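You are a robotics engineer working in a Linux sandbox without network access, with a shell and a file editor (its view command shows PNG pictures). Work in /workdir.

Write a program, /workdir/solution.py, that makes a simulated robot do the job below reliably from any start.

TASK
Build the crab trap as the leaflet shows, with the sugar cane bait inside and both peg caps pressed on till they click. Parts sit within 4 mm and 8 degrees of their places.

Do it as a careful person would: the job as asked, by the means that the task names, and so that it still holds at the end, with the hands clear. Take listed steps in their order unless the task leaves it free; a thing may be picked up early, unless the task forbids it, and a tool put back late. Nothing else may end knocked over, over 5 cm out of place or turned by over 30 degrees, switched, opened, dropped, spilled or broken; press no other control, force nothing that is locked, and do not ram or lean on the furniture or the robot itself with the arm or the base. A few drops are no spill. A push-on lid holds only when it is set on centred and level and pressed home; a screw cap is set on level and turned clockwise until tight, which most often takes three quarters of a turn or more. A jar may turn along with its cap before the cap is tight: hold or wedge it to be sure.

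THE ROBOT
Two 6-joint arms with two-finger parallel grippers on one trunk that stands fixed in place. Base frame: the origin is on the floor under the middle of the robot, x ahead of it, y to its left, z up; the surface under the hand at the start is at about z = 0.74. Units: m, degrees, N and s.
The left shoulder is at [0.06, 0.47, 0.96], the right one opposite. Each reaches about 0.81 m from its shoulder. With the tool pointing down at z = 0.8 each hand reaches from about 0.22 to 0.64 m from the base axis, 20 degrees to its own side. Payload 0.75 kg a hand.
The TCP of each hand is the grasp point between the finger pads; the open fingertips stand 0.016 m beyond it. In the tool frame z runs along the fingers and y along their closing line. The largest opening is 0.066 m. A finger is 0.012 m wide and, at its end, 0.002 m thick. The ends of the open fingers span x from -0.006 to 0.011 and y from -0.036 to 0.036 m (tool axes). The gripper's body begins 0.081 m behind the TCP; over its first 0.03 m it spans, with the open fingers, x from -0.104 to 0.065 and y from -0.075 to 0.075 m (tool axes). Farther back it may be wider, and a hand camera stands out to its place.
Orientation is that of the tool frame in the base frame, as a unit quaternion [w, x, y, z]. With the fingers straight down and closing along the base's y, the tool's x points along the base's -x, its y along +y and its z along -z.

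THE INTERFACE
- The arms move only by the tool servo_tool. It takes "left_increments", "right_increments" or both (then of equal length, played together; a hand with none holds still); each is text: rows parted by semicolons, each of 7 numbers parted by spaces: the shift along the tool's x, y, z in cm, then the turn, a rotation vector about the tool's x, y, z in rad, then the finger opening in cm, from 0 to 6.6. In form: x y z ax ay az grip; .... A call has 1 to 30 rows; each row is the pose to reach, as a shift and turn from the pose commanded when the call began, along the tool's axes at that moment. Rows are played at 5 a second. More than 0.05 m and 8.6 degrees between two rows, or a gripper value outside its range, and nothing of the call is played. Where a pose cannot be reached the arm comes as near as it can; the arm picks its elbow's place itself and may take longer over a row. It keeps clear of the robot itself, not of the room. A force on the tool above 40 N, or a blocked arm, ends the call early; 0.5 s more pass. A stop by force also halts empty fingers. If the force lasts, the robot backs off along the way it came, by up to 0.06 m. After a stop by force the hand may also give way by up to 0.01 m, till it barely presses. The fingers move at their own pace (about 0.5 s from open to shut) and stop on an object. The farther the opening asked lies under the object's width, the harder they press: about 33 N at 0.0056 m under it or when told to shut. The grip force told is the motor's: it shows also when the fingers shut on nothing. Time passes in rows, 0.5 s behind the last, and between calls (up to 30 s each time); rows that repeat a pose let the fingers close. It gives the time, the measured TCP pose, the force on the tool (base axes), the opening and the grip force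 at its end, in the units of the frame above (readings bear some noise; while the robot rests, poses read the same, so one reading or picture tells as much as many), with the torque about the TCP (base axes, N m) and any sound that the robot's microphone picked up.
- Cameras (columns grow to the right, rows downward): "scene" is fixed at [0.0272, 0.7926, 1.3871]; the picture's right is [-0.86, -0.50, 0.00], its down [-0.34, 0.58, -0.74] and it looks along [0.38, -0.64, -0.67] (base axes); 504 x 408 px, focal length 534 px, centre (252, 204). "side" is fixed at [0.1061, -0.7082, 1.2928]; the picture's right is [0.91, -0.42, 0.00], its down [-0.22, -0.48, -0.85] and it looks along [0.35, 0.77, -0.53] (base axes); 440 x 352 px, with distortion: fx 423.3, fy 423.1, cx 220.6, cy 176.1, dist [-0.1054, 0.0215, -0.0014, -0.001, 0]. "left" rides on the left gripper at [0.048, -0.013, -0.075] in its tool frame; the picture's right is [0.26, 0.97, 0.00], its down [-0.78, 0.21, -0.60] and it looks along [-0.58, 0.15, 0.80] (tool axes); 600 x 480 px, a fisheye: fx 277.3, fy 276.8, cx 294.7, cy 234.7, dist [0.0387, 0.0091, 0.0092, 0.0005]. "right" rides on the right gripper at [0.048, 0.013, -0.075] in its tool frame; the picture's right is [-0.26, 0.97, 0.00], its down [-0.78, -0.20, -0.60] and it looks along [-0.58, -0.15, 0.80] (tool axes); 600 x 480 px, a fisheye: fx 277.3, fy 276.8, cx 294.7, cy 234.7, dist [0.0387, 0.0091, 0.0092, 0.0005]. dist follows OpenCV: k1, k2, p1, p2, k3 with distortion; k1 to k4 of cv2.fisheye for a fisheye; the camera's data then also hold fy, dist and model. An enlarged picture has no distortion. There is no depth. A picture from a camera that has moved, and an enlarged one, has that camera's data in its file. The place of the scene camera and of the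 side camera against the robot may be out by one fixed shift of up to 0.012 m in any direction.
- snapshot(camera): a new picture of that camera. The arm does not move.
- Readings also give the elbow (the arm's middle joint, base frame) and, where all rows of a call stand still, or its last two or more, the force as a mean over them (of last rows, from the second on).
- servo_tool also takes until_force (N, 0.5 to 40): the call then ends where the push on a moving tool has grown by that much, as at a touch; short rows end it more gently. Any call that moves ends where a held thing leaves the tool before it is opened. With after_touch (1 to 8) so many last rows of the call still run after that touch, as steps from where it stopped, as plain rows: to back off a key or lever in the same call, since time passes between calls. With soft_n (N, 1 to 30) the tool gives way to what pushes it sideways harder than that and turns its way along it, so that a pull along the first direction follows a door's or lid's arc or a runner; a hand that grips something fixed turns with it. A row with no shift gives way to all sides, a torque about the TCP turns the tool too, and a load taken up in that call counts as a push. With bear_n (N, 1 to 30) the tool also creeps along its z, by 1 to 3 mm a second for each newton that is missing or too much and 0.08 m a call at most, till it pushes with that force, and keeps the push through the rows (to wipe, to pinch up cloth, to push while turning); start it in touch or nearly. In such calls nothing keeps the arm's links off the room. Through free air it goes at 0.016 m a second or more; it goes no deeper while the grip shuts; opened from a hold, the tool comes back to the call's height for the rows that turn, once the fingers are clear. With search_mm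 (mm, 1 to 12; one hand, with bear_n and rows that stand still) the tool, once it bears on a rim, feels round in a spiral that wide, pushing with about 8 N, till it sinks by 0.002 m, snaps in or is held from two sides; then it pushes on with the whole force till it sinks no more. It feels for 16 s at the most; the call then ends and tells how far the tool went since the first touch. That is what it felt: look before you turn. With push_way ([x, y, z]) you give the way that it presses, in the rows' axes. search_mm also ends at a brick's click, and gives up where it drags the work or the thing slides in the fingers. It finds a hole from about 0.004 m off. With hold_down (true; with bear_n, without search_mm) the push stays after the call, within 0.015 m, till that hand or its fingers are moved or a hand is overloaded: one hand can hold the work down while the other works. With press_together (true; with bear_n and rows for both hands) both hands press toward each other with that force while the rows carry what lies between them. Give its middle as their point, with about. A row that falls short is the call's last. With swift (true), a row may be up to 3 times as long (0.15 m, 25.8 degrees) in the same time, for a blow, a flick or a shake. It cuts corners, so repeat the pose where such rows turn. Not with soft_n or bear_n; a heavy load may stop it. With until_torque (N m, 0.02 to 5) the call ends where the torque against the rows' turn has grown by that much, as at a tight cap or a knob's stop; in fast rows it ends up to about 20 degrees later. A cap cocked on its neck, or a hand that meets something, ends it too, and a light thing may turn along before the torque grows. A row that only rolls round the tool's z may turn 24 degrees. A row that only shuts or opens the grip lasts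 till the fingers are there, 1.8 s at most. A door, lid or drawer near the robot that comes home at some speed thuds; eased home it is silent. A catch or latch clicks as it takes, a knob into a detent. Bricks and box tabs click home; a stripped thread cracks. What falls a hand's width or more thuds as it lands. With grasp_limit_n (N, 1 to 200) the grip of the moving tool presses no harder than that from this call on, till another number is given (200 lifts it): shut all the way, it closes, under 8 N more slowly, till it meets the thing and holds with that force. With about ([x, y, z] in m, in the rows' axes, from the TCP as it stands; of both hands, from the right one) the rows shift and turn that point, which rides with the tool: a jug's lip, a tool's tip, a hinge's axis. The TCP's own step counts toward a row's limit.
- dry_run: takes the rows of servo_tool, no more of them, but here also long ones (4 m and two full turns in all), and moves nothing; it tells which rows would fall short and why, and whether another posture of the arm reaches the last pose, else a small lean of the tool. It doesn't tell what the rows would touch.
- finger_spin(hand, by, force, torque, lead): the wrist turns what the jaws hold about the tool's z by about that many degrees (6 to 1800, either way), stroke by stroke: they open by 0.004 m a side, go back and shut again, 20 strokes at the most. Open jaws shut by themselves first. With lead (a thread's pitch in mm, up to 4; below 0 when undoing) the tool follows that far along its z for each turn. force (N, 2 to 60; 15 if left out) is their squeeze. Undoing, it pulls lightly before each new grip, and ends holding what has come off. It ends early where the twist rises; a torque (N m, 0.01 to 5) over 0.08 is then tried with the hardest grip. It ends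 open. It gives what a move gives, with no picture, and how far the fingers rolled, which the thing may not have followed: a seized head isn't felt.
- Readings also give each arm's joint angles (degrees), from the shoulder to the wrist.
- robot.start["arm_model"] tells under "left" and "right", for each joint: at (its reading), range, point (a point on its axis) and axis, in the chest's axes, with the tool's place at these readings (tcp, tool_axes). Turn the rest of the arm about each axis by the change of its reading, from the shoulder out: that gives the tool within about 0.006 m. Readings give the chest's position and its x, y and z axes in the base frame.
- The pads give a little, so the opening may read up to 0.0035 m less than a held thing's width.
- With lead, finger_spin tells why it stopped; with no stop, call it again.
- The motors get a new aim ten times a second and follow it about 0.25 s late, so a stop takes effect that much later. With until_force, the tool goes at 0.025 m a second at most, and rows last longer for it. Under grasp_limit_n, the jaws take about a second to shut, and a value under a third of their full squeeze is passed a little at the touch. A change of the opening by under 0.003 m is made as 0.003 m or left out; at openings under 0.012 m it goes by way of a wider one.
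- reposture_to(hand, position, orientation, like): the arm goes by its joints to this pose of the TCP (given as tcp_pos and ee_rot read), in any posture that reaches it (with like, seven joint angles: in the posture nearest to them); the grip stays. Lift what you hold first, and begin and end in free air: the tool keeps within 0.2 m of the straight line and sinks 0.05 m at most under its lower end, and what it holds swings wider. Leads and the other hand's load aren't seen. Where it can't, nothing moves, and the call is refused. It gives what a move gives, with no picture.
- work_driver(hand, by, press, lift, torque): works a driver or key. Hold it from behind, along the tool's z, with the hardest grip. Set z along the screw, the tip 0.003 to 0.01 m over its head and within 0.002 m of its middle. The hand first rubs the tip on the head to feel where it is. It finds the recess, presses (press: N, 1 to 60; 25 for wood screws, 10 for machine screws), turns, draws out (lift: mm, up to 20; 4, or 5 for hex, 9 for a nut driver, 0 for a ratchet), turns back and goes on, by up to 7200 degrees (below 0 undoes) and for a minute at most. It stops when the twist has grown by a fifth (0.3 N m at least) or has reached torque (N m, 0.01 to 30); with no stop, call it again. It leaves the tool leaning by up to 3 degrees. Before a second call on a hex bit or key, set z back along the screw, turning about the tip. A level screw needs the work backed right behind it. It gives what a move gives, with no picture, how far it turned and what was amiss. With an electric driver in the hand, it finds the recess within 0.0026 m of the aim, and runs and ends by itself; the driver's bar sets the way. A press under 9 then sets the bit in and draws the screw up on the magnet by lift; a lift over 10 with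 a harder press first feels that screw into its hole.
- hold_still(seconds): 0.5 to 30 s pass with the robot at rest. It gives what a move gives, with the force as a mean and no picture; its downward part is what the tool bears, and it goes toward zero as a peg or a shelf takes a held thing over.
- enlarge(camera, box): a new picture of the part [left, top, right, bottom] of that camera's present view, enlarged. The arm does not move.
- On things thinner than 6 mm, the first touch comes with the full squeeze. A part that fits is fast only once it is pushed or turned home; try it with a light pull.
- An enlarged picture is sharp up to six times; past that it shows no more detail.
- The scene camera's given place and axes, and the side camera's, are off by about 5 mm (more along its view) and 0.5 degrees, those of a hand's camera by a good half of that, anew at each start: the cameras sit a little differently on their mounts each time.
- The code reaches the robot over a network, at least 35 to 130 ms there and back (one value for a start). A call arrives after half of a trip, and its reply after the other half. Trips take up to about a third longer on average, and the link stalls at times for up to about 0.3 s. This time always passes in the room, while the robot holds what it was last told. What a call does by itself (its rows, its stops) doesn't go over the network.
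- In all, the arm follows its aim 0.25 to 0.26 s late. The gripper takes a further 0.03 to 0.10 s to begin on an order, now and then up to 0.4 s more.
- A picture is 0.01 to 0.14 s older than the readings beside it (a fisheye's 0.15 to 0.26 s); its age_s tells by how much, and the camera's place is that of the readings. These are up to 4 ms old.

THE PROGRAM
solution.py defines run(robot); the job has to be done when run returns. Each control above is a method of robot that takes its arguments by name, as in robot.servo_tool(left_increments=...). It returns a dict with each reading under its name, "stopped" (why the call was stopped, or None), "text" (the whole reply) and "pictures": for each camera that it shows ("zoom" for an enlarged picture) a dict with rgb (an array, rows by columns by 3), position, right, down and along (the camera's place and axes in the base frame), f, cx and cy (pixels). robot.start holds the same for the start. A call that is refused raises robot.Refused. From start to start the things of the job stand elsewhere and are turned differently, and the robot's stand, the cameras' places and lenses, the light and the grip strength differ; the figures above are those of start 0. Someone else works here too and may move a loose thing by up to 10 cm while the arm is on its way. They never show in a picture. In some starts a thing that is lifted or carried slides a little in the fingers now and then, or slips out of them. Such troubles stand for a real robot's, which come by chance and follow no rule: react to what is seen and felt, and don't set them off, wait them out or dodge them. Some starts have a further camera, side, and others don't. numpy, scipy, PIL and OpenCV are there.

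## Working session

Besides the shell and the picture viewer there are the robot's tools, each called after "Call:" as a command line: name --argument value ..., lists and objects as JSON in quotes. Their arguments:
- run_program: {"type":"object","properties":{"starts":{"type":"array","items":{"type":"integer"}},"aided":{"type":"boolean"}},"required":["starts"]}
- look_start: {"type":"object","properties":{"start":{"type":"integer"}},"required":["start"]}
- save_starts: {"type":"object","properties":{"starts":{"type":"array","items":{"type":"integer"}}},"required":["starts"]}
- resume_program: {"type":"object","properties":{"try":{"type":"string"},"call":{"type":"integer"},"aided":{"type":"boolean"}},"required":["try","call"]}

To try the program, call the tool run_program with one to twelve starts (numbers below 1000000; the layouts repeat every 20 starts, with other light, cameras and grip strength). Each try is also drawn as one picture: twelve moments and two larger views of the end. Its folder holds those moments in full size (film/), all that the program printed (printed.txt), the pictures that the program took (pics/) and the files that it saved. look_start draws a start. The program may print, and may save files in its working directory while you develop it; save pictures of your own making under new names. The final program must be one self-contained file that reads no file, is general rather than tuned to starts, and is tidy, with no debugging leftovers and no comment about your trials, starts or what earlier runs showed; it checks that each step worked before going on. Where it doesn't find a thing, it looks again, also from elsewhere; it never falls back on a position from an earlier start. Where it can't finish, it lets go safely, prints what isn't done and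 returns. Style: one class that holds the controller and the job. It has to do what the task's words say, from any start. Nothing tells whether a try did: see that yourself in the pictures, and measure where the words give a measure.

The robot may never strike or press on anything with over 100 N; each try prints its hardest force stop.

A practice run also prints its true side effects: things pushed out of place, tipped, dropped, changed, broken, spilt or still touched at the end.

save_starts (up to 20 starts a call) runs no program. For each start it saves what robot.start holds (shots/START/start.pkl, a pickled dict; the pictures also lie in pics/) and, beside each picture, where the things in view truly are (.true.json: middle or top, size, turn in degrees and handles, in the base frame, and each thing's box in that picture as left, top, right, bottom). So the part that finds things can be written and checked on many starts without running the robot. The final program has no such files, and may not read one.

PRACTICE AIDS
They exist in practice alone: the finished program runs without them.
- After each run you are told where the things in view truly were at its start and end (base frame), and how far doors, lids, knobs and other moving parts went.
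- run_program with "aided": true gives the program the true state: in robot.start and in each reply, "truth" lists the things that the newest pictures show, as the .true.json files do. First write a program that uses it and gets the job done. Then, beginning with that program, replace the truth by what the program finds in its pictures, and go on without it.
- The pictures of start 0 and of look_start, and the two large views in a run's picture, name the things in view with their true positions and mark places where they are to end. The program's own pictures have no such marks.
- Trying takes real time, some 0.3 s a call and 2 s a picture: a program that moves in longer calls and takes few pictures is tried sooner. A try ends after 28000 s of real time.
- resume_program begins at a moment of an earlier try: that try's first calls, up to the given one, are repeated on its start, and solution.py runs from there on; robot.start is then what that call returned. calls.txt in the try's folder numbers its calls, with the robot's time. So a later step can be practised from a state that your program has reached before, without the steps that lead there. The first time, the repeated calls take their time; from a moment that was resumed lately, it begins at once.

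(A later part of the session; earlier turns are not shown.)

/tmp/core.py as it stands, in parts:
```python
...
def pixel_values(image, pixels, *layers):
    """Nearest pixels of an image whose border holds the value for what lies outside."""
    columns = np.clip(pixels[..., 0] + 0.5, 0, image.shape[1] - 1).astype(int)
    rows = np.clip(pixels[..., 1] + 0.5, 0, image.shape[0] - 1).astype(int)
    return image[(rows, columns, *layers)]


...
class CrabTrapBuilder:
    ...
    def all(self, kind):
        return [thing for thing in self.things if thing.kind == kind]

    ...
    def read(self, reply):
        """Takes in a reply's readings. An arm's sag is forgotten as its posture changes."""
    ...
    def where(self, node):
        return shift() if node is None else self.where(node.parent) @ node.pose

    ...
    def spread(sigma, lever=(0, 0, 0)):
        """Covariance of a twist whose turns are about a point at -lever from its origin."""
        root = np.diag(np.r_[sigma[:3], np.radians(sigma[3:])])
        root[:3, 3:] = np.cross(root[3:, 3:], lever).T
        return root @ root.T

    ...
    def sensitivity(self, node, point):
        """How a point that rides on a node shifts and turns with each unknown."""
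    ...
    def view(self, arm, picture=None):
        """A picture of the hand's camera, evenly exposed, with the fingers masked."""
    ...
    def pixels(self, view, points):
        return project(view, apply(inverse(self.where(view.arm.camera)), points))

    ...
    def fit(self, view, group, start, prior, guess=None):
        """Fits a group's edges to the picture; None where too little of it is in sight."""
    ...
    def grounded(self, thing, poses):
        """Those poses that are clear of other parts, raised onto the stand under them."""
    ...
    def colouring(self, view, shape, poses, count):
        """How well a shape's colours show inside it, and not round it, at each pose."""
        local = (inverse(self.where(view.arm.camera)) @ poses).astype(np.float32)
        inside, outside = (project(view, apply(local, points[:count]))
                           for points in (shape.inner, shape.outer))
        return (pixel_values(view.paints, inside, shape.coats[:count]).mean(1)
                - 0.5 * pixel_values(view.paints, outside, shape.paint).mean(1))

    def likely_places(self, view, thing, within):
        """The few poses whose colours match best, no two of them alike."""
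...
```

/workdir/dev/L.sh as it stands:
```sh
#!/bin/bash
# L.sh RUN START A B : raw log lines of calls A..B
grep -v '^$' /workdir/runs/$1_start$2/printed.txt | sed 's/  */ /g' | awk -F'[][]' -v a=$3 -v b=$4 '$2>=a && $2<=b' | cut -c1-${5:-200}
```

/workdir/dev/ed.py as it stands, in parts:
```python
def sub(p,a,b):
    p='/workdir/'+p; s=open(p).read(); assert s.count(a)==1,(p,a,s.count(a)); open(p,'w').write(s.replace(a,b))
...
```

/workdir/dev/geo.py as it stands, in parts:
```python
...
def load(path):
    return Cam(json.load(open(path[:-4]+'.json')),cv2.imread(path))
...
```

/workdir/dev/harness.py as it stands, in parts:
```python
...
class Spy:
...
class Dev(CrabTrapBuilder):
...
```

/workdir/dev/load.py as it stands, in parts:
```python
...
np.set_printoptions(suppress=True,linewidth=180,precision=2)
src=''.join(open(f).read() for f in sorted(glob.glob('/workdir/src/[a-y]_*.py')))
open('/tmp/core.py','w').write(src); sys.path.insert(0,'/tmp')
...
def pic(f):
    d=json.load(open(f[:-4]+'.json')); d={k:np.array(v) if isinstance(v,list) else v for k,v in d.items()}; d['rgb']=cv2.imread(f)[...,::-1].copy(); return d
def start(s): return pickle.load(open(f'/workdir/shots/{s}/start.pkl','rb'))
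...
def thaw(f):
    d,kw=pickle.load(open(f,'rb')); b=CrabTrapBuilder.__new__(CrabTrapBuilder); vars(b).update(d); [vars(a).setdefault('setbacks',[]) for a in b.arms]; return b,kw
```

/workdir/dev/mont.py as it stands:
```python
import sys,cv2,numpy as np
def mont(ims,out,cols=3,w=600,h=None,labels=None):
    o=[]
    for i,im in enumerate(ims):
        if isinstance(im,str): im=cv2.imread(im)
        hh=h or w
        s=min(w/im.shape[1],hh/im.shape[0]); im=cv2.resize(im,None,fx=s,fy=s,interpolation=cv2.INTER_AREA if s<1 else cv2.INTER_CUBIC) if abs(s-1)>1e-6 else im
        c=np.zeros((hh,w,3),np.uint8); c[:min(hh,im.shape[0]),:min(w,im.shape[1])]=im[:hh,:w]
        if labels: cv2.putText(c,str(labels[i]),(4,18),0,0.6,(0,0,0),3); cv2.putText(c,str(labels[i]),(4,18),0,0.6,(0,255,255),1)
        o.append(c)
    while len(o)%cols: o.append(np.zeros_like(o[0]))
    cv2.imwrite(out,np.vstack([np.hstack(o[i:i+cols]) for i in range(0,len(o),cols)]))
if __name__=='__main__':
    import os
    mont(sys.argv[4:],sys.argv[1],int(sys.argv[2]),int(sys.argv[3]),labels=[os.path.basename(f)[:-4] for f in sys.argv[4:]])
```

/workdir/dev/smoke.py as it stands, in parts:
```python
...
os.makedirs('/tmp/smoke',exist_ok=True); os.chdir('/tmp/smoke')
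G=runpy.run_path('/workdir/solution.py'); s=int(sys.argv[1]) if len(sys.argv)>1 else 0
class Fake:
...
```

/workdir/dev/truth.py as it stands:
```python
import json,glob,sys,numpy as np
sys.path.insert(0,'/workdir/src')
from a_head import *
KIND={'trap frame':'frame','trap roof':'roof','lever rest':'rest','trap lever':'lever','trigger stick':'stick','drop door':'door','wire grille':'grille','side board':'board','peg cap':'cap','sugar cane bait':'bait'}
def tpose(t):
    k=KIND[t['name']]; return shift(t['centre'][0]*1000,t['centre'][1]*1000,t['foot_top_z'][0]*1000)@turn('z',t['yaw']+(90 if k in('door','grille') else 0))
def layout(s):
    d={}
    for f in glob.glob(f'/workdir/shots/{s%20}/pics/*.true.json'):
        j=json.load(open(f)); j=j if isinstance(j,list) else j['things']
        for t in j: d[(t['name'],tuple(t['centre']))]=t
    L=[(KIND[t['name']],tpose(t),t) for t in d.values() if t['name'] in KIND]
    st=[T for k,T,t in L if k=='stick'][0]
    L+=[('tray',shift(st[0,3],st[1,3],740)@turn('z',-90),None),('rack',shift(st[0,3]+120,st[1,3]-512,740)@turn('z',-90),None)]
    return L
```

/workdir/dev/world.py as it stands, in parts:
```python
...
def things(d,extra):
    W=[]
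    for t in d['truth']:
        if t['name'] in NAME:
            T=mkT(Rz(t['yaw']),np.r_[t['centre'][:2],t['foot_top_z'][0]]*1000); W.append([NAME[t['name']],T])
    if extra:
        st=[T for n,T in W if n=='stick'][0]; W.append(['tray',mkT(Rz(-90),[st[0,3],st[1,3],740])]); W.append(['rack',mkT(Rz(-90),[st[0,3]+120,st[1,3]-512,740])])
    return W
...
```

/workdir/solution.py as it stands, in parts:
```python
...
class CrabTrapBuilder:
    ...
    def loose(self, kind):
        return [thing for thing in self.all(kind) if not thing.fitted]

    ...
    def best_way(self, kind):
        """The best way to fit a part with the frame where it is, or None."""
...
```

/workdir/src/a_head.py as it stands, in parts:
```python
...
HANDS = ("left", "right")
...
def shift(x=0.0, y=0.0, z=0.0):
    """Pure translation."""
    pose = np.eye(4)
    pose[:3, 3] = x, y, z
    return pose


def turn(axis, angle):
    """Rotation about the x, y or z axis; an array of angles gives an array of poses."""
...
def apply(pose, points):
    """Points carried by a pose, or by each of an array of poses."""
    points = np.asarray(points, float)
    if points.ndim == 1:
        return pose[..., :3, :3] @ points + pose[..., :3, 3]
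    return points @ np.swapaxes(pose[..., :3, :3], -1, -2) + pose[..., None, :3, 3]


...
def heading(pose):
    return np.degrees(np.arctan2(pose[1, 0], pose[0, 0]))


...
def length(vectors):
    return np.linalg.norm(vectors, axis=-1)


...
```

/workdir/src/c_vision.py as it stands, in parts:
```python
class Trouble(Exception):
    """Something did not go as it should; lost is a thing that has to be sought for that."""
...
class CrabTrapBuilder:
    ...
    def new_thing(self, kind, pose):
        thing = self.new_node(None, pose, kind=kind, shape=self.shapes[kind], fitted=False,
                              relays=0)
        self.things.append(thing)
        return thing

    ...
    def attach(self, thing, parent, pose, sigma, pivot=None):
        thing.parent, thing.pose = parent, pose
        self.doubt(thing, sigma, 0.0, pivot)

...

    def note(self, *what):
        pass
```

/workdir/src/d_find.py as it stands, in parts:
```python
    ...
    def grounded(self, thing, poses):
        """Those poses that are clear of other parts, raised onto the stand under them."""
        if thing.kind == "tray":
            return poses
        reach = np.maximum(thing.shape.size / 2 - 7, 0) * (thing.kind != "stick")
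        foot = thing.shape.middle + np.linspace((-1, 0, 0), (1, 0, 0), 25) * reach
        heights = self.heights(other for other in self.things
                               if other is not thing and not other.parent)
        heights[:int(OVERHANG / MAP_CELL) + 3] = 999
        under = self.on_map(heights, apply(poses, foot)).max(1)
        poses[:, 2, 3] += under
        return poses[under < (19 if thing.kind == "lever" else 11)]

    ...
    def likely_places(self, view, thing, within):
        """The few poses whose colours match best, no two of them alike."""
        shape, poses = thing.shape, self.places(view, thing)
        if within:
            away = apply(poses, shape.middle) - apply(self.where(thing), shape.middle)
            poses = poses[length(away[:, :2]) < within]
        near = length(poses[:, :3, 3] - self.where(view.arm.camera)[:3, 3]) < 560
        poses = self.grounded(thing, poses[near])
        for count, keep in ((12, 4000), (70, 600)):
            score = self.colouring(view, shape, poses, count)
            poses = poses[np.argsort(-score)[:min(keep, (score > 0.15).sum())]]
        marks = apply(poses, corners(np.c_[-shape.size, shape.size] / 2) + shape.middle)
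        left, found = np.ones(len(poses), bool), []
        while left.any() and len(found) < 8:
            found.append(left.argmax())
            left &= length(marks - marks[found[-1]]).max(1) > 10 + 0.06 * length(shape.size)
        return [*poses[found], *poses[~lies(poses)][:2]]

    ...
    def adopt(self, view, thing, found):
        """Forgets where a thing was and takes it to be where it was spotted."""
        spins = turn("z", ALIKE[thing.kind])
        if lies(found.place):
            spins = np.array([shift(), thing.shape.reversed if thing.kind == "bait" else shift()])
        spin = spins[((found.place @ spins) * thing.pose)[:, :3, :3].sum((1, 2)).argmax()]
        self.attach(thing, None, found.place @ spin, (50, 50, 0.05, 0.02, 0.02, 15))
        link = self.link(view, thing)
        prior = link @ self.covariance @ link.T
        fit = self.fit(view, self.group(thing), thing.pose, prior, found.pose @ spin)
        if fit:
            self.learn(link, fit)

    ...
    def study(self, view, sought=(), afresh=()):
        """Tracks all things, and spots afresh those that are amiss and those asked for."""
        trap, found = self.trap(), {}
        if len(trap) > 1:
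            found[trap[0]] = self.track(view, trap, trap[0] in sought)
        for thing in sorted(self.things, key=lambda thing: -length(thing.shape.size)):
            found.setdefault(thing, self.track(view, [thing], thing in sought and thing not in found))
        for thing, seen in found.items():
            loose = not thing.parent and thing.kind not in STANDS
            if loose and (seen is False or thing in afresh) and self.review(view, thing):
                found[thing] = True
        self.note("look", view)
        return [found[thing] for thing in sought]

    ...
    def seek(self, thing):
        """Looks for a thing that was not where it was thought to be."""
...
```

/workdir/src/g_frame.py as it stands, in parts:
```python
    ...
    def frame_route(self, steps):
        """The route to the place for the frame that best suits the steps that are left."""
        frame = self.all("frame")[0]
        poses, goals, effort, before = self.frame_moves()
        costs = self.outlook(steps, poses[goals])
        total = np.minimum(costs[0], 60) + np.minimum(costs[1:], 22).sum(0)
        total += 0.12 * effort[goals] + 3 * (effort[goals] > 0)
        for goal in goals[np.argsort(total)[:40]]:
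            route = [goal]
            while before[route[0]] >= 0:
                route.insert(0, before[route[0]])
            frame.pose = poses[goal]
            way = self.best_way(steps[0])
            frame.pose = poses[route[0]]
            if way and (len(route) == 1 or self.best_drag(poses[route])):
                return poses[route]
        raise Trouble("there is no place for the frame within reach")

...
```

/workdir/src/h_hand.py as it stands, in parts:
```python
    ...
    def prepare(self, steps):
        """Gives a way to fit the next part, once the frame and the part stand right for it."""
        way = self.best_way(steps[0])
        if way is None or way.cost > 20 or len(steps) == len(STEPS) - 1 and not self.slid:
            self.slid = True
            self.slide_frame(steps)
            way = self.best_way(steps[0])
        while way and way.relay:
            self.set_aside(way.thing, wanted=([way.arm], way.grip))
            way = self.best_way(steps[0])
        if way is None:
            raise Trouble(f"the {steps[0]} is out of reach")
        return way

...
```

View /tmp/m.png

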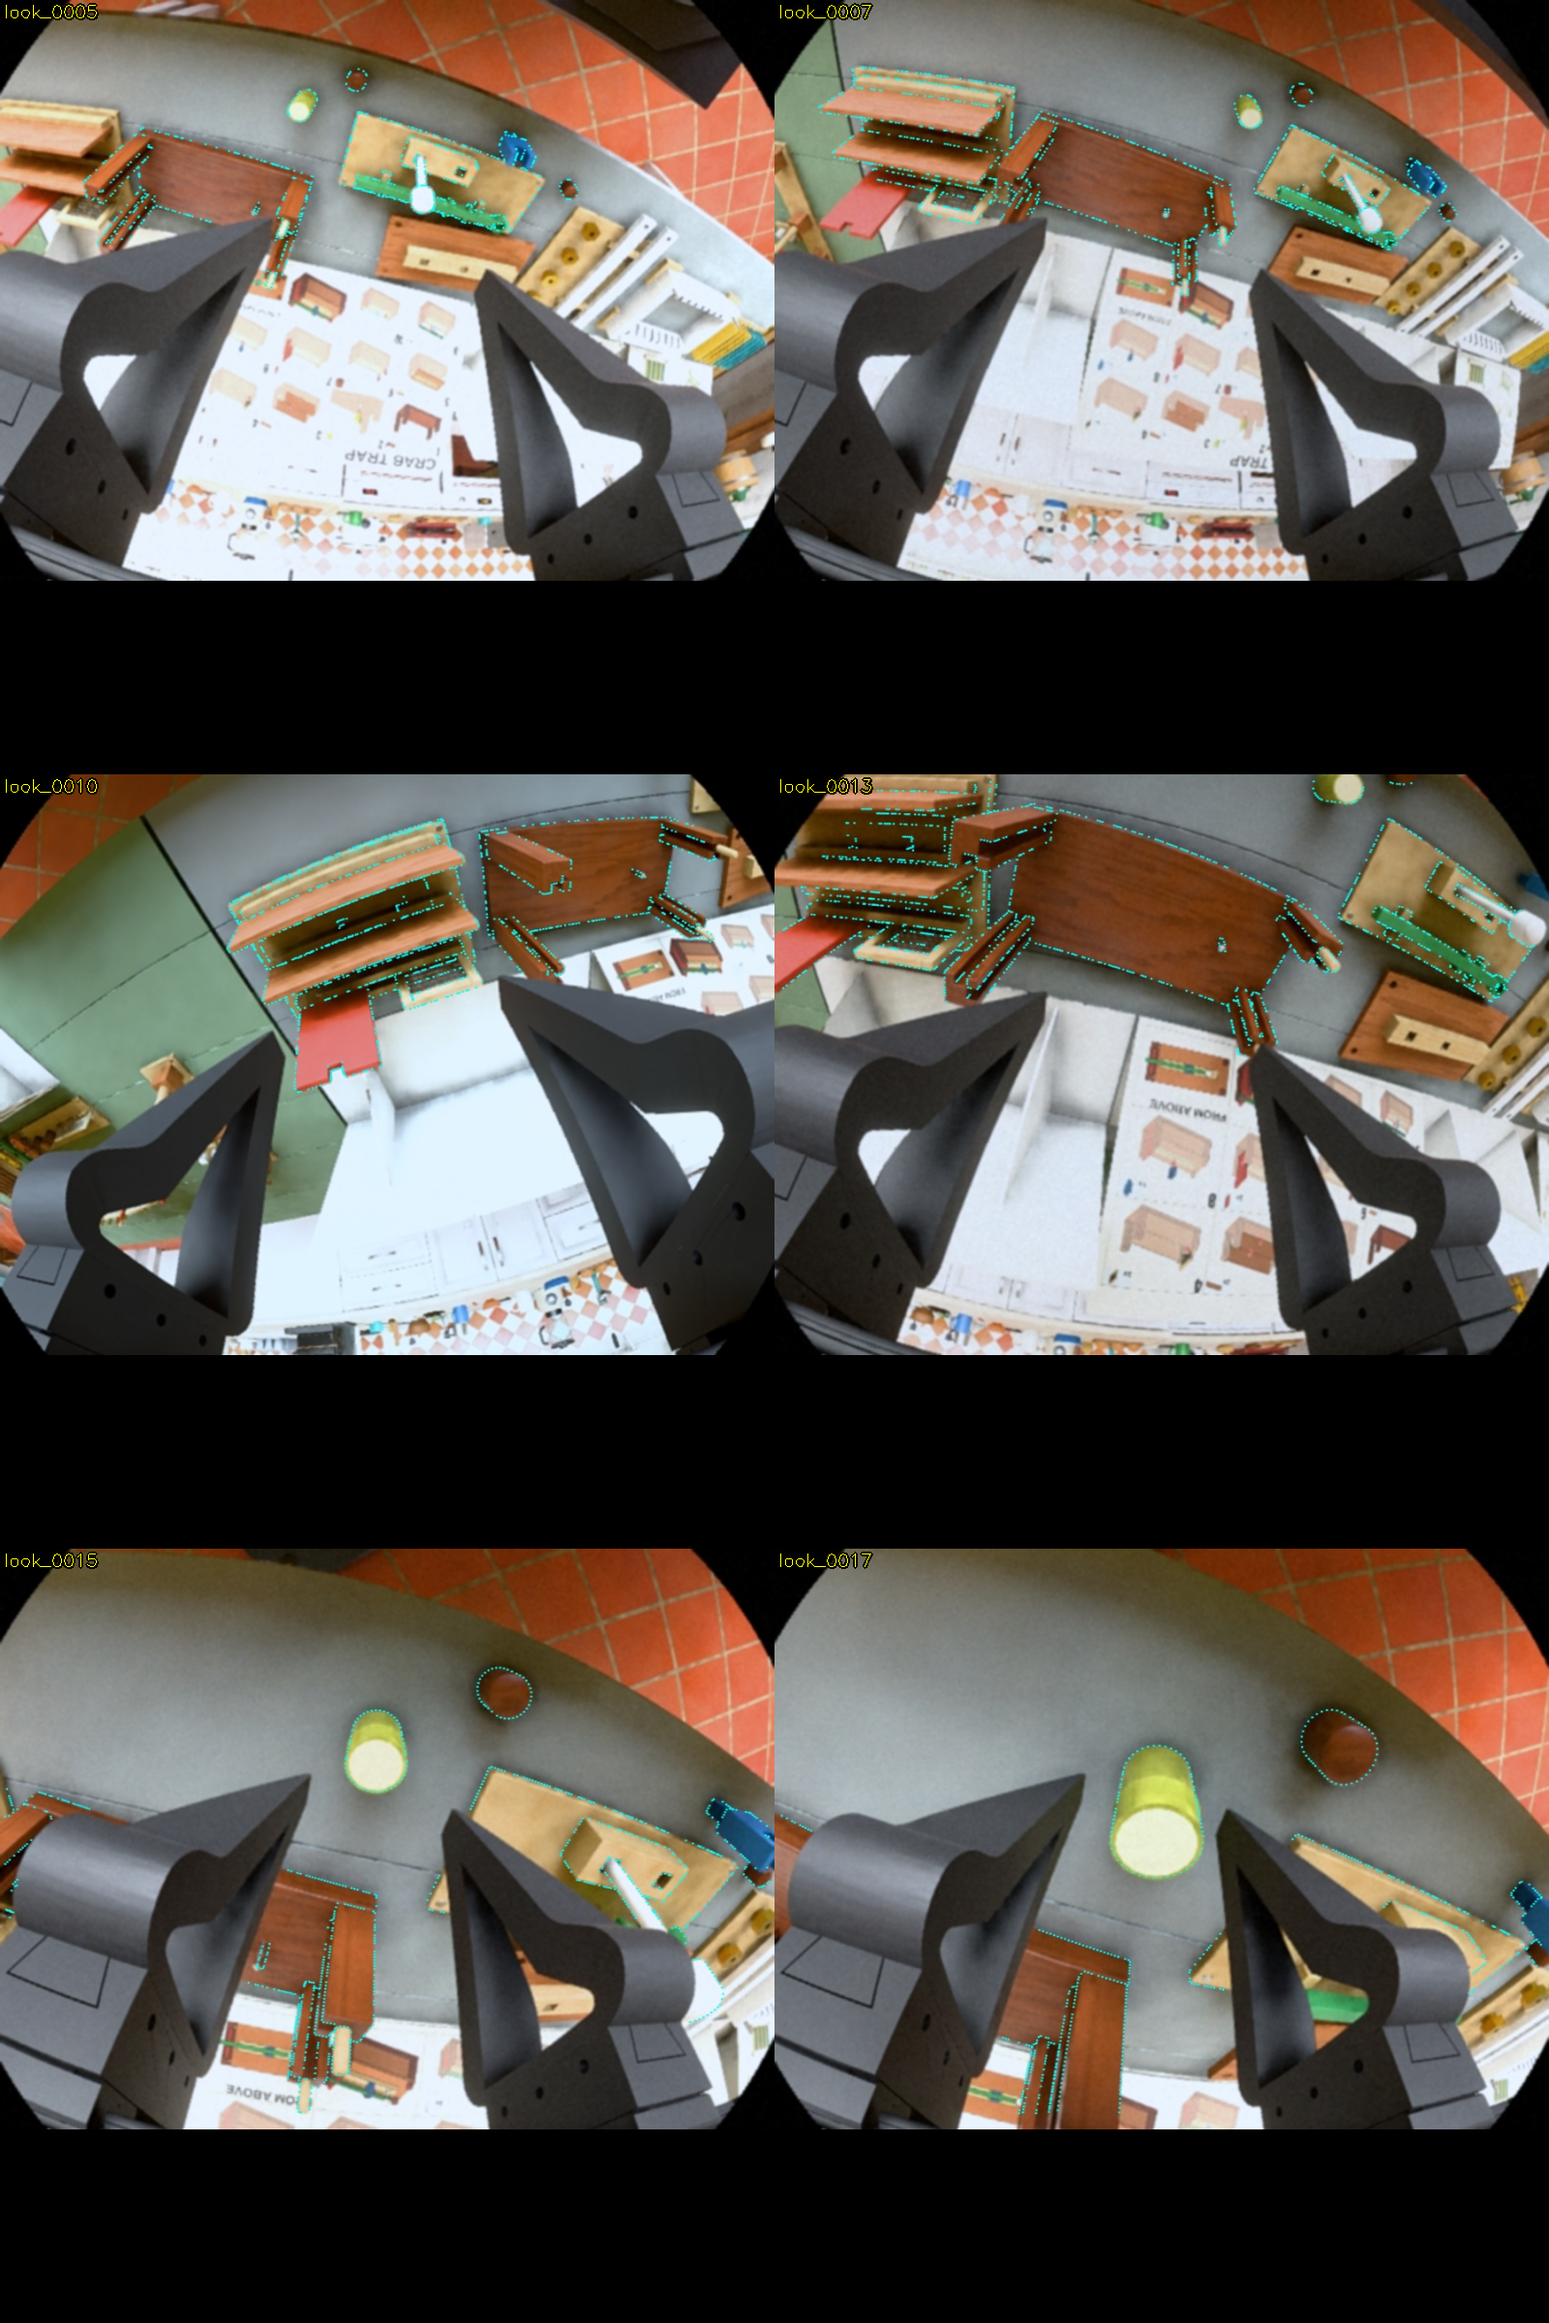

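```bash
cd /workdir && cat dev/t_find.sh dev/t_find.py; ls runs/027_start86/pics | head; cat > /tmp/t.py <<'E'
import sys; sys.path.insert(0,'/workdir/dev')
from load import *
b,kw=thaw('/workdir/runs/027_start86/step_0013.pkl')
looks=pickle.load(open('/workdir/runs/027_start86/looks.pkl','rb'))
fs=sorted(glob.glob('/workdir/runs/027_start86/pics/*_left.png')); print(fs[:6])
r=b.all('roof')[0]; b.things.remove(r)
arm=b.arms[0]; v=b.view(arm,pic(fs[3]))
T=shift(532,491,740)@turn('z',96)
print(b.grounded(r,T[None].copy()), b.colouring(v,r.shape,T[None],70))
print(b.all('tray')[0].pose)
P=b.likely_places(v,r,None); print([(p[:3,3].round(),round(heading(p))) for p in P])
px=b.pixels(v,apply(T,r.shape.inner)); hsv=cv2.cvtColor(v.image/255,cv2.COLOR_RGB2HSV)
print(np.c_[pixel_values(hsv,px),r.shape.coats][:30])
E
python3 /tmp/t.py
```

```text
(python3 dev/t_find.py 40 41 42 43 44 > /tmp/a.txt 2>&1 &  python3 dev/t_find.py 45 46 47 48 49 > /tmp/b.txt 2>&1; wait); cat /tmp/a.txt /tmp/b.txt
python3 - <<'F'
import pickle,numpy as np
A=pickle.load(open('/tmp/all_40.pkl','rb'))+pickle.load(open('/tmp/all_45.pkl','rb'))
for k in sorted({a[0] for a in A}):
    t=[a[3] for a in A if a[0]==k and a[1] and a[2] and a[9]]; w=sorted([(round(a[3],2),a[7],a[8]) for a in A if a[0]==k and a[1] and not a[2] and a[9]])[-3:]; f=sorted([(round(a[3],2),a[7],a[8]) for a in A if a[0]==k and not a[1]])[-3:]
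    print(k,len(t),np.percentile(t,(0,20,50)).round(2) if t else '','turned',[tuple(map(float,x)) for x in w],'false',[tuple(map(float,x)) for x in f])
F
from survey import *
ORDER=[4,3,1,0,6,5,2]
def truth_err(k0,P,shape,L,d):
    c=apply(P,shape.middle); best=None
    for k,T,u in L:
        if k!=k0: continue
        tc=np.array(u['centre'])*1000 if u else apply(T,shape.middle); e=c-tc-d
        per={'rest':180}.get(k,180 if k in PLATES else 360)
        yaw=0 if k in ROUND else (heading(P)-heading(T)+per/2)%per-per/2
        lying=(u is not None and u['tilt']>45); 
        if best is None or length(e)<best[0]: best=(length(e),e,yaw,lying!=(P[2,2]<.7))
    return best
ALL=[]
for s in map(int,sys.argv[1:]):
    b,views,_=shots('018_start%d'%s); L=layout(s); V=[]
    for v in views: V.append((v,dict(b.reply)))
    log=[]; t0=time.time(); out=[]
    def note(tag,*a):
        if tag=='spot':
            for f in a[2]: e=truth_err(a[1].kind,f.place,a[1].shape,L,0); ALL.append((a[1].kind,e[0]<30,abs(e[2])<20 and not e[3],f.merit,f.edges,f.colour,f.count,s,n,f is a[2][0]))
            if a[2]: log.append((a[1].kind,a[2][0].merit))
        if tag=='review' and length(a[1][:3])>8: out.append('REV %s %s'%(a[0],a[1].round(1)))
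    b.note=note
    for n,i in enumerate(ORDER):
        v,r=V[i]; b.read(r); known=list(b.things); seen=b.study(v,known); log.clear()
        for t,ok in zip(known,seen):
            if ok is False: out.append('!%s%d'%(t.kind,n))
            if ok is not None and t.kind not in STANDS+PLATES: b.review(v,t)
        b.discover(v)
        for t in b.things:
            if t not in known: out.append('%s%d'%(t.kind[:4],n))
        if not b.missing() and n>=3: break
    print(s,'%.0fs'%(time.time()-t0),n+1,'views;',' '.join(out),'MISSING',b.missing())
    if b.things:
        t=b.things[0]; d=truth_err(t.kind,t.pose,t.shape,L,0)[1]*(1,1,0); print('    shift',d,[(t.kind,e[1].round(),round(e[2]),bool(e[3])) for t in b.things for e in [truth_err(t.kind,t.pose,t.shape,L,d)] if e[0]>8 or abs(e[2])>6 or e[3]])
pickle.dump(ALL,open('/tmp/all_%s.pkl'%sys.argv[1],'wb'))
000_left.json
000_left.png
000_right.json
000_right.png
000_scene.json
000_scene.png
000_side.json
000_side.png
006_left.json
006_left.png
['/workdir/runs/027_start86/pics/000_left.png', '/workdir/runs/027_start86/pics/006_left.png', '/workdir/runs/027_start86/pics/009_left.png', '/workdir/runs/027_start86/pics/017_left.png', '/workdir/runs/027_start86/pics/020_left.png', '/workdir/runs/027_start86/pics/022_left.png']
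[[[ -0.1   -0.99   0.   532.  ]
  [  0.99  -0.1    0.   491.  ]
  [  0.     0.     1.   740.  ]
  [  0.     0.     0.     1.  ]]] [0.69]
[[ -0.     1.     0.   378.8 ]
 [ -1.    -0.    -0.   379.57]
 [ -0.    -0.     1.   740.  ]
 [  0.     0.     0.     1.  ]]
[(array([532., 496., 740.]), 95), (array([532., 504., 740.]), -85), (array([540., 504., 740.]), 85), (array([524., 504., 740.]), -70), (array([532., 472., 740.]), -85), (array([540., 472., 740.]), 95), (array([396., 408., 748.]), 90), (array([524., 504., 740.]), -95), (array([532., 496., 740.]), 95), (array([532., 504., 740.]), -85)]
[[35.66  0.38  0.69  2.  ]
 [37.05  0.37  0.69  2.  ]
 [24.58  0.63  0.49  1.  ]
 [29.1   0.85  0.3   1.  ]
 [27.5   0.92  0.19  1.  ]
 [37.24  0.37  0.69  2.  ]
 [37.05  0.37  0.69  2.  ]
 [37.11  0.36  0.66  2.  ]
 [36.73  0.38  0.67  2.  ]
 [36.98  0.37  0.68  2.  ]
 [37.84  0.43  0.67  2.  ]
 [37.6   0.4   0.67  2.  ]
 [38.36  0.37  0.68  2.  ]
 [36.82  0.4   0.67  1.  ]
 [38.72  0.37  0.64  2.  ]
 [38.27  0.37  0.67  2.  ]
 [37.99  0.39  0.68  2.  ]
 [26.97  0.76  0.36  1.  ]
 [40.52  0.36  0.66  2.  ]
 [31.48  0.43  0.25  1.  ]
 [36.2   0.4   0.67  1.  ]
 [37.19  0.46  0.66  2.  ]
 [37.17  0.37  0.68  1.  ]
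 [37.97  0.4   0.68  2.  ]
 [36.75  0.34  0.68  2.  ]
 [23.97  0.53  0.51  1.  ]
 [29.01  0.88  0.24  1.  ]
 [26.07  0.73  0.48  1.  ]
 [23.05  0.88  0.2   1.  ]
 [36.99  0.36  0.66  2.  ]]
```

```bash
cd /workdir && ls dev; head -20 runs/027_start86/calls.txt; python3 - <<'E'
import pickle
L=pickle.load(open('/workdir/runs/027_start86/calls.pkl','rb'))
for i,(n,kw,o) in enumerate(L[:8]): print(i+1,n,list(kw),list(o)[:40] if i in(0,4) else '', {c:list(p) for c,p in o.get('pictures',{}).items()})
E
cat runs/027_start86/pics/006_left.json; cat dev/survey.py | head -40
```

```text
L.sh
basic.py
basic2.py
c0.py
cad.py
data6.py
ed.py
finger.pkl
finger0.py
finger1.py
fit6.pkl
fit6.py
fr2.py
fric.py
geo.py
harness.py
jl.py
kin.py
kp.py
load.py
m1.py
m10.py
m2.py
m3.py
m4.py
m5.py
m6.py
m7.py
m8.py
m9.py
mk.sh
mont.py
p.sh
parts.py
reach.py
replay.py
s.sh
showlog.py
smoke.py
sum.py
survey.py
t_bait.py
t_base.py
t_bevel.py
t_body.py
t_crop.py
t_find.py
t_find.sh
t_hit.py
t_near.py
t_paint.py
t_plan.py
t_plan.sh
t_stiff.py
t_track.py
t_wb.py
tmp.pkl
truth.py
world.py
1 1.3 s reposture_to
2 4.9 s servo_tool
3 5.8 s reposture_to
4 8.0 s servo_tool
5 8.1 s snapshot
6 14.0 s servo_tool
7 14.1 s snapshot
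8 20.5 s servo_tool
9 24.4 s servo_tool
10 24.5 s snapshot
11 30.0 s servo_tool
12 33.9 s servo_tool
13 34.0 s snapshot
14 38.0 s servo_tool
15 38.1 s snapshot
16 41.0 s servo_tool
17 41.1 s snapshot
18 42.9 s servo_tool
19 44.9 s servo_tool
20 50.2 s servo_tool
1 reposture_to ['hand', 'position', 'orientation'] ['stopped', 'text', 'time', 'left_tcp_pos', 'left_ee_rot', 'left_force', 'left_ft_torque', 'left_width', 'left_grip_force', 'left_joint angles', 'left_elbow', 'right_tcp_pos', 'right_ee_rot', 'right_force', 'right_ft_torque', 'right_width', 'right_grip_force', 'right_joint angles', 'right_elbow', 'chest position', 'chest axes', 'truth', 'pictures'] {}
2 servo_tool ['right_increments']  {}
3 reposture_to ['hand', 'position', 'orientation']  {}
4 servo_tool ['left_increments']  {}
5 snapshot ['camera'] ['stopped', 'text', 'taken', 'truth', 'pictures'] {'left': ['position', 'right', 'down', 'along', 'f', 'cx', 'cy', 'fy', 'dist', 'model', 'age_s']}
6 servo_tool ['left_increments']  {}
7 snapshot ['camera']  {'left': ['position', 'right', 'down', 'along', 'f', 'cx', 'cy', 'fy', 'dist', 'model', 'age_s']}
8 servo_tool ['left_increments']  {}
{"position": [0.2047, 0.2988, 1.1424], "right": [-0.2514, 0.9656, -0.0659], "down": [0.5991, 0.2087, 0.773], "along": [0.7602, 0.1548, -0.6309], "f": 277.3, "cx": 294.7, "cy": 234.7, "fy": 276.8, "dist": [0.0387, 0.0091, 0.0092, 0.0005], "model": "fisheye", "age_s": 0.207}from load import *
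import os
class R:
    def __init__(s,st): s.start=st
def shots(run):
    """builder, and a generator of views of a survey run"""
    d=f'/workdir/runs/{run}'; s=int(run.split('start')[1]); st=pickle.load(open(f'/workdir/shots/{s}/start.pkl','rb'))
    C=pickle.load(open(d+'/calls.pkl','rb')); files=sorted(f for f in glob.glob(d+'/pics/*.png') if f.endswith(('left.png','right.png')) and '/000_' not in f)
    b=CrabTrapBuilder(R(st))
    for a in b.arms: b.calibrate_mount(b.view(a,st['pictures'][a.hand]))
    def views():
        i=0
        for name,kw,r in C:
            if name!='snapshot': b.read(r)
            if name=='snapshot' and kw['camera'] in HANDS:
                yield b.view(b.arms[HANDS.index(kw['camera'])],pic(files[i])); i+=1
    return b,views(),s
```

```bash
cd /workdir && cat > dev/again.py <<'E'
"""Replays a recorded run offline: again(run) gives a builder whose robot answers from the record."""
from load import *
class End(Exception): pass
class Tape:
    class Refused(Exception): pass
    def __init__(s,run,upto=10**9):
        s.d=d=f'/workdir/runs/{run}'; s.C=pickle.load(open(d+'/calls.pkl','rb')); s.n=0; s.upto=upto
        k=int(run.split('start')[1])
        s.files=sorted((f for f in glob.glob(d+'/pics/*.png') if f.endswith(('left.png','right.png')) and '/000_' not in f),key=lambda f:int(f.split('/')[-1].split('_')[0]))
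        s.shot={i+1:f for i,f in zip([i for i,c in enumerate(s.C) if c[0]=='snapshot'],s.files)}
        try: s.start=pickle.load(open(d+'/start.pkl','rb'))
        except OSError: s.start=dict(s.C[0][2])
        s.start['pictures']={h:pic(f'{d}/pics/000_{h}.png') for h in HANDS}
    def __getattr__(s,name):
        def call(**kw):
            if s.n>=min(s.upto,len(s.C)): raise End()
            n,k,r=s.C[s.n]; s.n+=1
            if n!=name: raise End('diverged at %d'%s.n)
            if n=='snapshot': r={**r,'pictures':{k['camera']:pic(s.shot[s.n])}}
            return r
        return call
def view_at(b,run,n):
    """the view of call n, with the arm's readings of that time"""
    t=Tape(run); b.read(next(r for name,k,r in t.C[:n][::-1] if name!='snapshot'))
    return b.view(b.arms[HANDS.index(t.C[n-1][1]['camera'])],pic(t.shot[n]))
E
cat > /tmp/t.py <<'E'
import sys; sys.path.insert(0,'/workdir/dev')
from again import *
run='027_start86'
b,kw=thaw('/workdir/runs/%s/step_0013.pkl'%run)
r=b.all('roof')[0]; b.things.remove(r)
for n in (5,7,10,13):
    v=view_at(b,run,n)
    T=shift(532,494,740)@turn('z',96)
    print(n,b.colouring(v,r.shape,T[None],70), length(b.where(v.arm.camera)[:3,3]-T[:3,3]))
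    P=b.likely_places(v,r,None); print([(p[:3,3].round(),round(heading(p))) for p in P])
    link=b.sensitivity(v.arm.camera,T[:3,3]); prior=link@b.covariance@link.T+b.spread((3,3,0,0,0,4))
    f=b.fit(v,[r],T,prior); print(f and (f.edges,f.colour,f.surprise,f.count,f.shown))
E
python3 /tmp/t.py; grep -n "def run" -A3 dev/harness.py
```

```text
5 [0.58] 560.5296231843361
[(array([404., 424., 748.]), 90), (array([364., 456., 748.]), -95), (array([396., 400., 748.]), 90), (array([380., 512., 748.]), 75), (array([364., 360., 748.]), 95), (array([396., 360., 748.]), 90), (array([396., 440., 748.]), -85), (array([396., 416., 748.]), -90), (array([404., 424., 748.]), 90), (array([364., 456., 748.]), -95)]
(np.float64(0.7260767937267292), np.float32(0.82315284), np.float64(0.1534758947600849), 156, 59)
7 [0.68] 615.9119641175379
[(array([364., 360., 748.]), 95), (array([468., -24., 748.]), 0), (array([404., 360., 748.]), 90), (array([364., 456., 748.]), -95), (array([396., 376., 748.]), 80), (array([ 420., -128.,  748.]), -90), (array([404., 384., 748.]), 95), (array([364., 344., 748.]), 145), (array([364., 360., 748.]), 95), (array([468., -24., 748.]), 0)]
(np.float64(0.736422946240726), np.float32(0.94516355), np.float64(0.10867585273594721), 129, 65)
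10 [0.2] 731.5754339426511
[(array([ 476., -128.,  748.]), -90), (array([ 476., -136.,  748.]), 90), (array([ 476., -104.,  748.]), -95), (array([ 476., -160.,  748.]), -90), (array([ 476., -192.,  748.]), -90), (array([ 476., -168.,  748.]), 90), (array([ 468., -144.,  748.]), -85), (array([476., -96., 748.]), 85), (array([ 476., -128.,  748.]), -90), (array([ 476., -136.,  748.]), -90)]
(np.float64(0.8225786651084702), np.float32(1.0), np.float64(0.22592638775831295), 20, 5)
13 [0.73] 505.69317824661516
[(array([532., 504., 740.]), -85), (array([532., 504., 740.]), 95), (array([540., 504., 740.]), 85), (array([524., 504., 740.]), -70), (array([532., 472., 740.]), 95), (array([532., 496., 740.]), 105), (array([532., 472., 740.]), -85), (array([396., 408., 748.]), 90), (array([532., 504., 740.]), -85), (array([532., 504., 740.]), 95)]
(np.float64(0.7530980928144294), np.float32(0.9456056), np.float64(0.40839616349886243), 171, 70)
106:def run(robot):
107-    b=Dev(Spy(robot)); t0=time.process_time()
108-    try: main(b)
109-    except Exception: traceback.print_exc(file=__import__('sys').stdout)
```

```bash
cd /workdir && dev/L.sh 027 84 109 219 170 | awk '!/rub/ || NR%3==0'
```

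```text
[109] LOOK r trap 609 0.77/0.6/0 frame 413 0.78/0.6/0 
[109] PLACED board True [0.1 0.2 0 0 0 -0.1] err [-1.2 0.5 0.5] 162s
[109] WAY board right 2 grip [-60 0 66] [0.09 0 -1]
[111] LOOK r trap 159 0.77/1.0/2 frame 94 0.76/1.0/2 (w 198 0.77/19) 
[113] LOOK r trap 121 0.80/0.8/1 frame 73 0.78/0.9/3 (w 127 0.81/0) 
[115] took [0.2 0.5 0.3 0 0 0]
[118] LOOK r trap 342 0.79/0.6/1 frame 242 0.78/0.6/2 board 115 0.83/1.0/1 | slid [0.4 -0.3 0] err [0.5 0.2 0.1]
[118] off [-3.4 -0.2 139.4 0.3 0.1 -0.3]
[120] LOOK r trap 361 0.77/0.5/1 frame 258 0.76/0.5/2 board 115 0.83/1.0/0 | slid [0.5 -0.3 0.1] err [0.4 0.6 -0.6]
[120] off [-2.3 -1 124.1 -0.1 0 0]
[123] rub -0.0 [0 -3.1] at [-3.3 -2.2 -0.6] F [-4 -11 -2]
[126] LOOK r trap 347 0.78/0.5/1 frame 244 0.77/0.5/1 board 116 0.81/1.0/9 | slid [0.5 -0.2 0.1] err [-0.3 0.6 -0.2]
[126] off [-4.9 -1.7 109.7 -0.4 0.3 0.1]
[128] LOOK r trap 391 0.76/0.6/1 frame 275 0.75/0.6/4 board 116 0.82/1.0/1 | slid [0.5 -0.3 -0.2] err [0.6 0.1 -0.7]
[128] off [-0.2 -1 86.2 -0.2 -0.2 0.1]
[133] rub -0.9 [0 3.2] at [1 2 -0.6] F [6 15 0]
[136] rub -4.7 [0 -3.5] at [1.4 -0.3 -1.9] F [-1 -2 2]
[139] LOOK r trap 421 0.75/0.5/2 frame 298 0.74/0.5/4 board 116 0.80/1.0/5 | slid [0.4 -0.2 0.2] err [-0.2 -0.3 -2]
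[139] off [0.2 -0.5 69.5 -0.2 0.4 0.1]
[144] LOOK r trap 480 0.68/0.7/2 frame 353 0.71/0.7/3 board 80 0.79/1.0/3 | slid [0.4 -0.1 -1.6] err [-0.5 -0.5 -1.9]
[144] off [0.9 0.8 2.5 -0.3 -1.9 0.4]
[147] rub -1.2 [0 3.2] at [0 1.3 2.2] F [2 5 10]
[150] rub -1.5 [0 -3.5] at [0.4 -0.6 2.2] F [-1 2 6]
[153] rub -1.7 [0 3.8] at [0.8 2.3 1.9] F [-2 -8 8]
[156] rub -1.6 [0 -4.1] at [1 0.1 1.4] F [0 5 5]
[159] rub -2.2 [0 4.4] at [0.6 1.7 1.5] F [-3 -10 7]
[161] LOOK r trap 456 0.69/0.6/0 frame 327 0.72/0.6/1 board 77 0.79/1.0/7 | slid [0.4 -0.6 -3.8] err [-0.7 -0.9 -1.5]
[161] off [2.1 0.3 2.1 0 -2.3 0.7]
[164] rub -0.7 [0 3.2] at [0.3 0.8 2.6] F [-3 -12 8]
[167] rub -1.1 [0 -3.5] at [0.4 -1 2.3] F [-4 -8 4]
[170] rub -1.3 [0 3.8] at [0.8 1.2 2] F [-2 -8 8]
[173] rub -1.7 [0 -4.1] at [0.9 -0.2 1.6] F [1 4 5]
[176] rub -1.8 [0 4.4] at [0.9 1.8 1.5] F [0 0 10]
[178] LOOK r trap 463 0.68/0.7/1 (w 461 0.68/0) frame 334 0.70/0.7/1 board 76 0.73/1.0/7 | slid [0.4 -1.1 -6.3] err [0.1 -1.5 -1.2]
[178] off [2.6 0.7 1.8 0 -2.6 0.5]
[178] TROUBLE the board does not go home
[183] LOOK l trap 436 0.67/0.9/1 (w 446 0.67/0) frame 362 0.65/0.9/1 board 162 0.69/1.0/9 | slid [0.6 -1.2 -4.4] err [0.4 -0.2 0.7]
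[184] LOOK r trap 316 0.77/0.6/2 frame 226 0.76/0.6/3 board 115 0.76/0.9/4 | slid [0.6 -0.7 -4.1] err [0.2 0.1 0.6]
[184] off [-4.8 -1.3 134.9 -0.1 2.3 -0.4]
[189] rub 0.5 [0 -3.1] at [-3.7 -2.2 -0.5] F [6 18 1]
[192] rub -3.4 [0 3.4] at [-3.1 1.3 -2.2] F [1 4 0]
[194] LOOK l trap 365 0.68/0.8/0 frame 300 0.67/0.8/0 board 157 0.77/1.0/23 (w 155 0.79/1) | slid [0.4 -1.5 -3.4] err [1.1 0.8 -0.8]
[195] LOOK r trap 334 0.77/0.6/3 frame 236 0.75/0.6/3 board 113 0.81/1.0/12 | slid [0 -2.2 -3.4] err [0.7 0.2 -0.4]
[195] off [-3.3 -2 111.9 -0.6 0.8 0.3]
[197] LOOK l trap 327 0.64/0.8/1 (w 325 0.64/1) frame 275 0.69/0.8/1 board 33 0.19/0.9/0!! board 148 0.81/1.0/2 | slid [0 -2.3 -3.3] err [0.9 -0.3 -0.7]
[198] LOOK r trap 390 0.75/0.7/0 frame 275 0.74/0.7/1 board 112 0.81/1.0/4 | slid [-0.1 -2.4 -3.3] err [0.7 -0.1 -0.6]
[198] off [0.6 1.2 89.1 0 0.2 -0.2]
[204] rub 0.4 [0 -3.1] at [0.4 -2 -0.3] F [-2 -2 3]
[207] rub -3.5 [0 3.4] at [0.6 1.7 -6.1] F [4 9 1]
[208] LOOK l trap 304 0.64/0.8/1 (w 303 0.64/0) frame 287 0.63/0.8/0 board 127 0.80/1.0/3 | slid [-0.1 -2.6 -2.4] err [1.1 -0.3 -0.9]
[209] LOOK r trap 403 0.76/0.6/1 frame 285 0.75/0.6/2 board 110 0.81/1.0/7 | slid [-0.2 -2.4 -2.6] err [0.8 0.1 -0.6]
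[209] off [-0.2 0 69.1 0 0.9 -0.5]
[213] LOOK l trap 249 0.60/1.0/0 (w 248 0.61/0) frame 234 0.59/1.0/0 board 62 0.80/1.0/0 | slid [-0.2 -2.4 -2.7] err [0 -0.8 -0.3]
[214] LOOK r trap 442 0.69/0.6/1 frame 323 0.71/0.6/3 board 79 0.79/1.0/0 | slid [-0.2 -2.5 -2.8] err [0.8 -1.2 -0.4]
[214] off [-0.6 -0.4 0.8 0.1 -0.3 0]
[218] LOOK l trap 536 0.66/0.7/2 (w 536 0.66/2) frame 397 0.63/0.7/1 
[219] LOOK r trap 722 0.73/0.7/1 frame 417 0.76/0.7/1 
[219] PLACED board True [-0.2 -0.6 0.3 0.1 0.1 -0.1] err [0.2 -1 0.2] 274s
[219] WAY grille right 1 grip [-3 0 73] [0 0 -1]
```

```bash
cd /workdir && python3 - <<'E'
import sys; sys.path.insert(0,'dev')
from ed import *
sub('src/d_find.py','''        return poses[under < (19 if thing.kind == "lever" else 11)]''','''        return poses[under < {"lever": 19, "frame": 1, "roof": 1}.get(thing.kind, 11)]''')
sub('src/d_find.py','''        near = length(poses[:, :3, 3] - self.where(view.arm.camera)[:3, 3]) < 560
        poses = self.grounded(thing, poses[near])''','''        distance = length(poses[:, :3, 3] - self.where(view.arm.camera)[:3, 3])
        poses = self.grounded(thing, poses[distance < 545 + 0.4 * length(shape.size)])''')
sub('src/d_find.py','''                found[thing] = True
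        self.note("look", view)''','''                found[thing] = True
            thing.misses = 0 if found[thing] else thing.misses + (seen is False)
        self.note("look", view)''')
sub('src/c_vision.py','''                              relays=0)''','''                              relays=0, misses=0)''')
sub('src/d_find.py','''        self.attach(thing, None, found.place @ spin, (50, 50, 0.05, 0.02, 0.02, 15))
''','''        self.attach(thing, None, found.place @ spin, (50, 50, 0.05, 0.02, 0.02, 15))
        thing.misses = 0
''')
sub('src/h_hand.py','''        way = self.best_way(steps[0])
        if way is None or way.cost > 20''','''        for thing in self.loose(steps[0]):
            if thing.misses > 2:
                self.seek(thing)
        way = self.best_way(steps[0])
        if way is None or way.cost > 20''')
sub('src/h_hand.py','''raise Trouble(f"the {steps[0]} is out of reach")''','''raise Trouble(f"the {steps[0]} is out of reach", self.loose(steps[0])[0])''')
sub('src/g_frame.py','''raise Trouble("there is no place for the frame within reach")''','''raise Trouble("there is no place for the frame within reach", self.loose(steps[0])[0])''')
sub('dev/harness.py','''    b=Dev(Spy(robot)); t0''','''    pickle.dump({k:v for k,v in robot.start.items() if k!='pictures'},open('start.pkl','wb')); b=Dev(Spy(robot)); t0''')
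E
cat > dev/final.py <<'E'
"""Writes the clean solution.py: the sources without the development hooks."""
import glob,re,sys,ast
src=''.join(open(f).read() for f in sorted(glob.glob('/workdir/src/[a-y]_*.py')))
src=src.replace('''
    def note(self, *what):
        pass
''','')
src=re.sub(r'^ *self\.note\(.*\)\n','',src,flags=re.M)
src=re.sub(r'\n\n\n+(    # ----)',r'\n\n\1',src)
src=re.sub(r'\n+(class Trouble|def run\()',r'\n\n\n\1',src)
assert 'note' not in src
ast.parse(src)
out=sys.argv[1] if len(sys.argv)>1 else '/workdir/solution.py'
open(out,'w').write(src)
print(len(src.splitlines()),'lines; long:',[i+1 for i,l in enumerate(src.splitlines()) if len(l)>100])
E
python3 dev/final.py /tmp/final.py; python3 -m pyflakes /tmp/final.py; python3 -m pycodestyle --version; dev/mk.sh dev/m7.py
```

```text
2221 lines; long: [301, 426, 548, 569, 933, 1155, 1490, 1684, 1698, 1809, 1907, 2032, 2094, 2164]
2357 solution.py
python3.13: No module named pyflakes
python3.13: No module named pycodestyle
```

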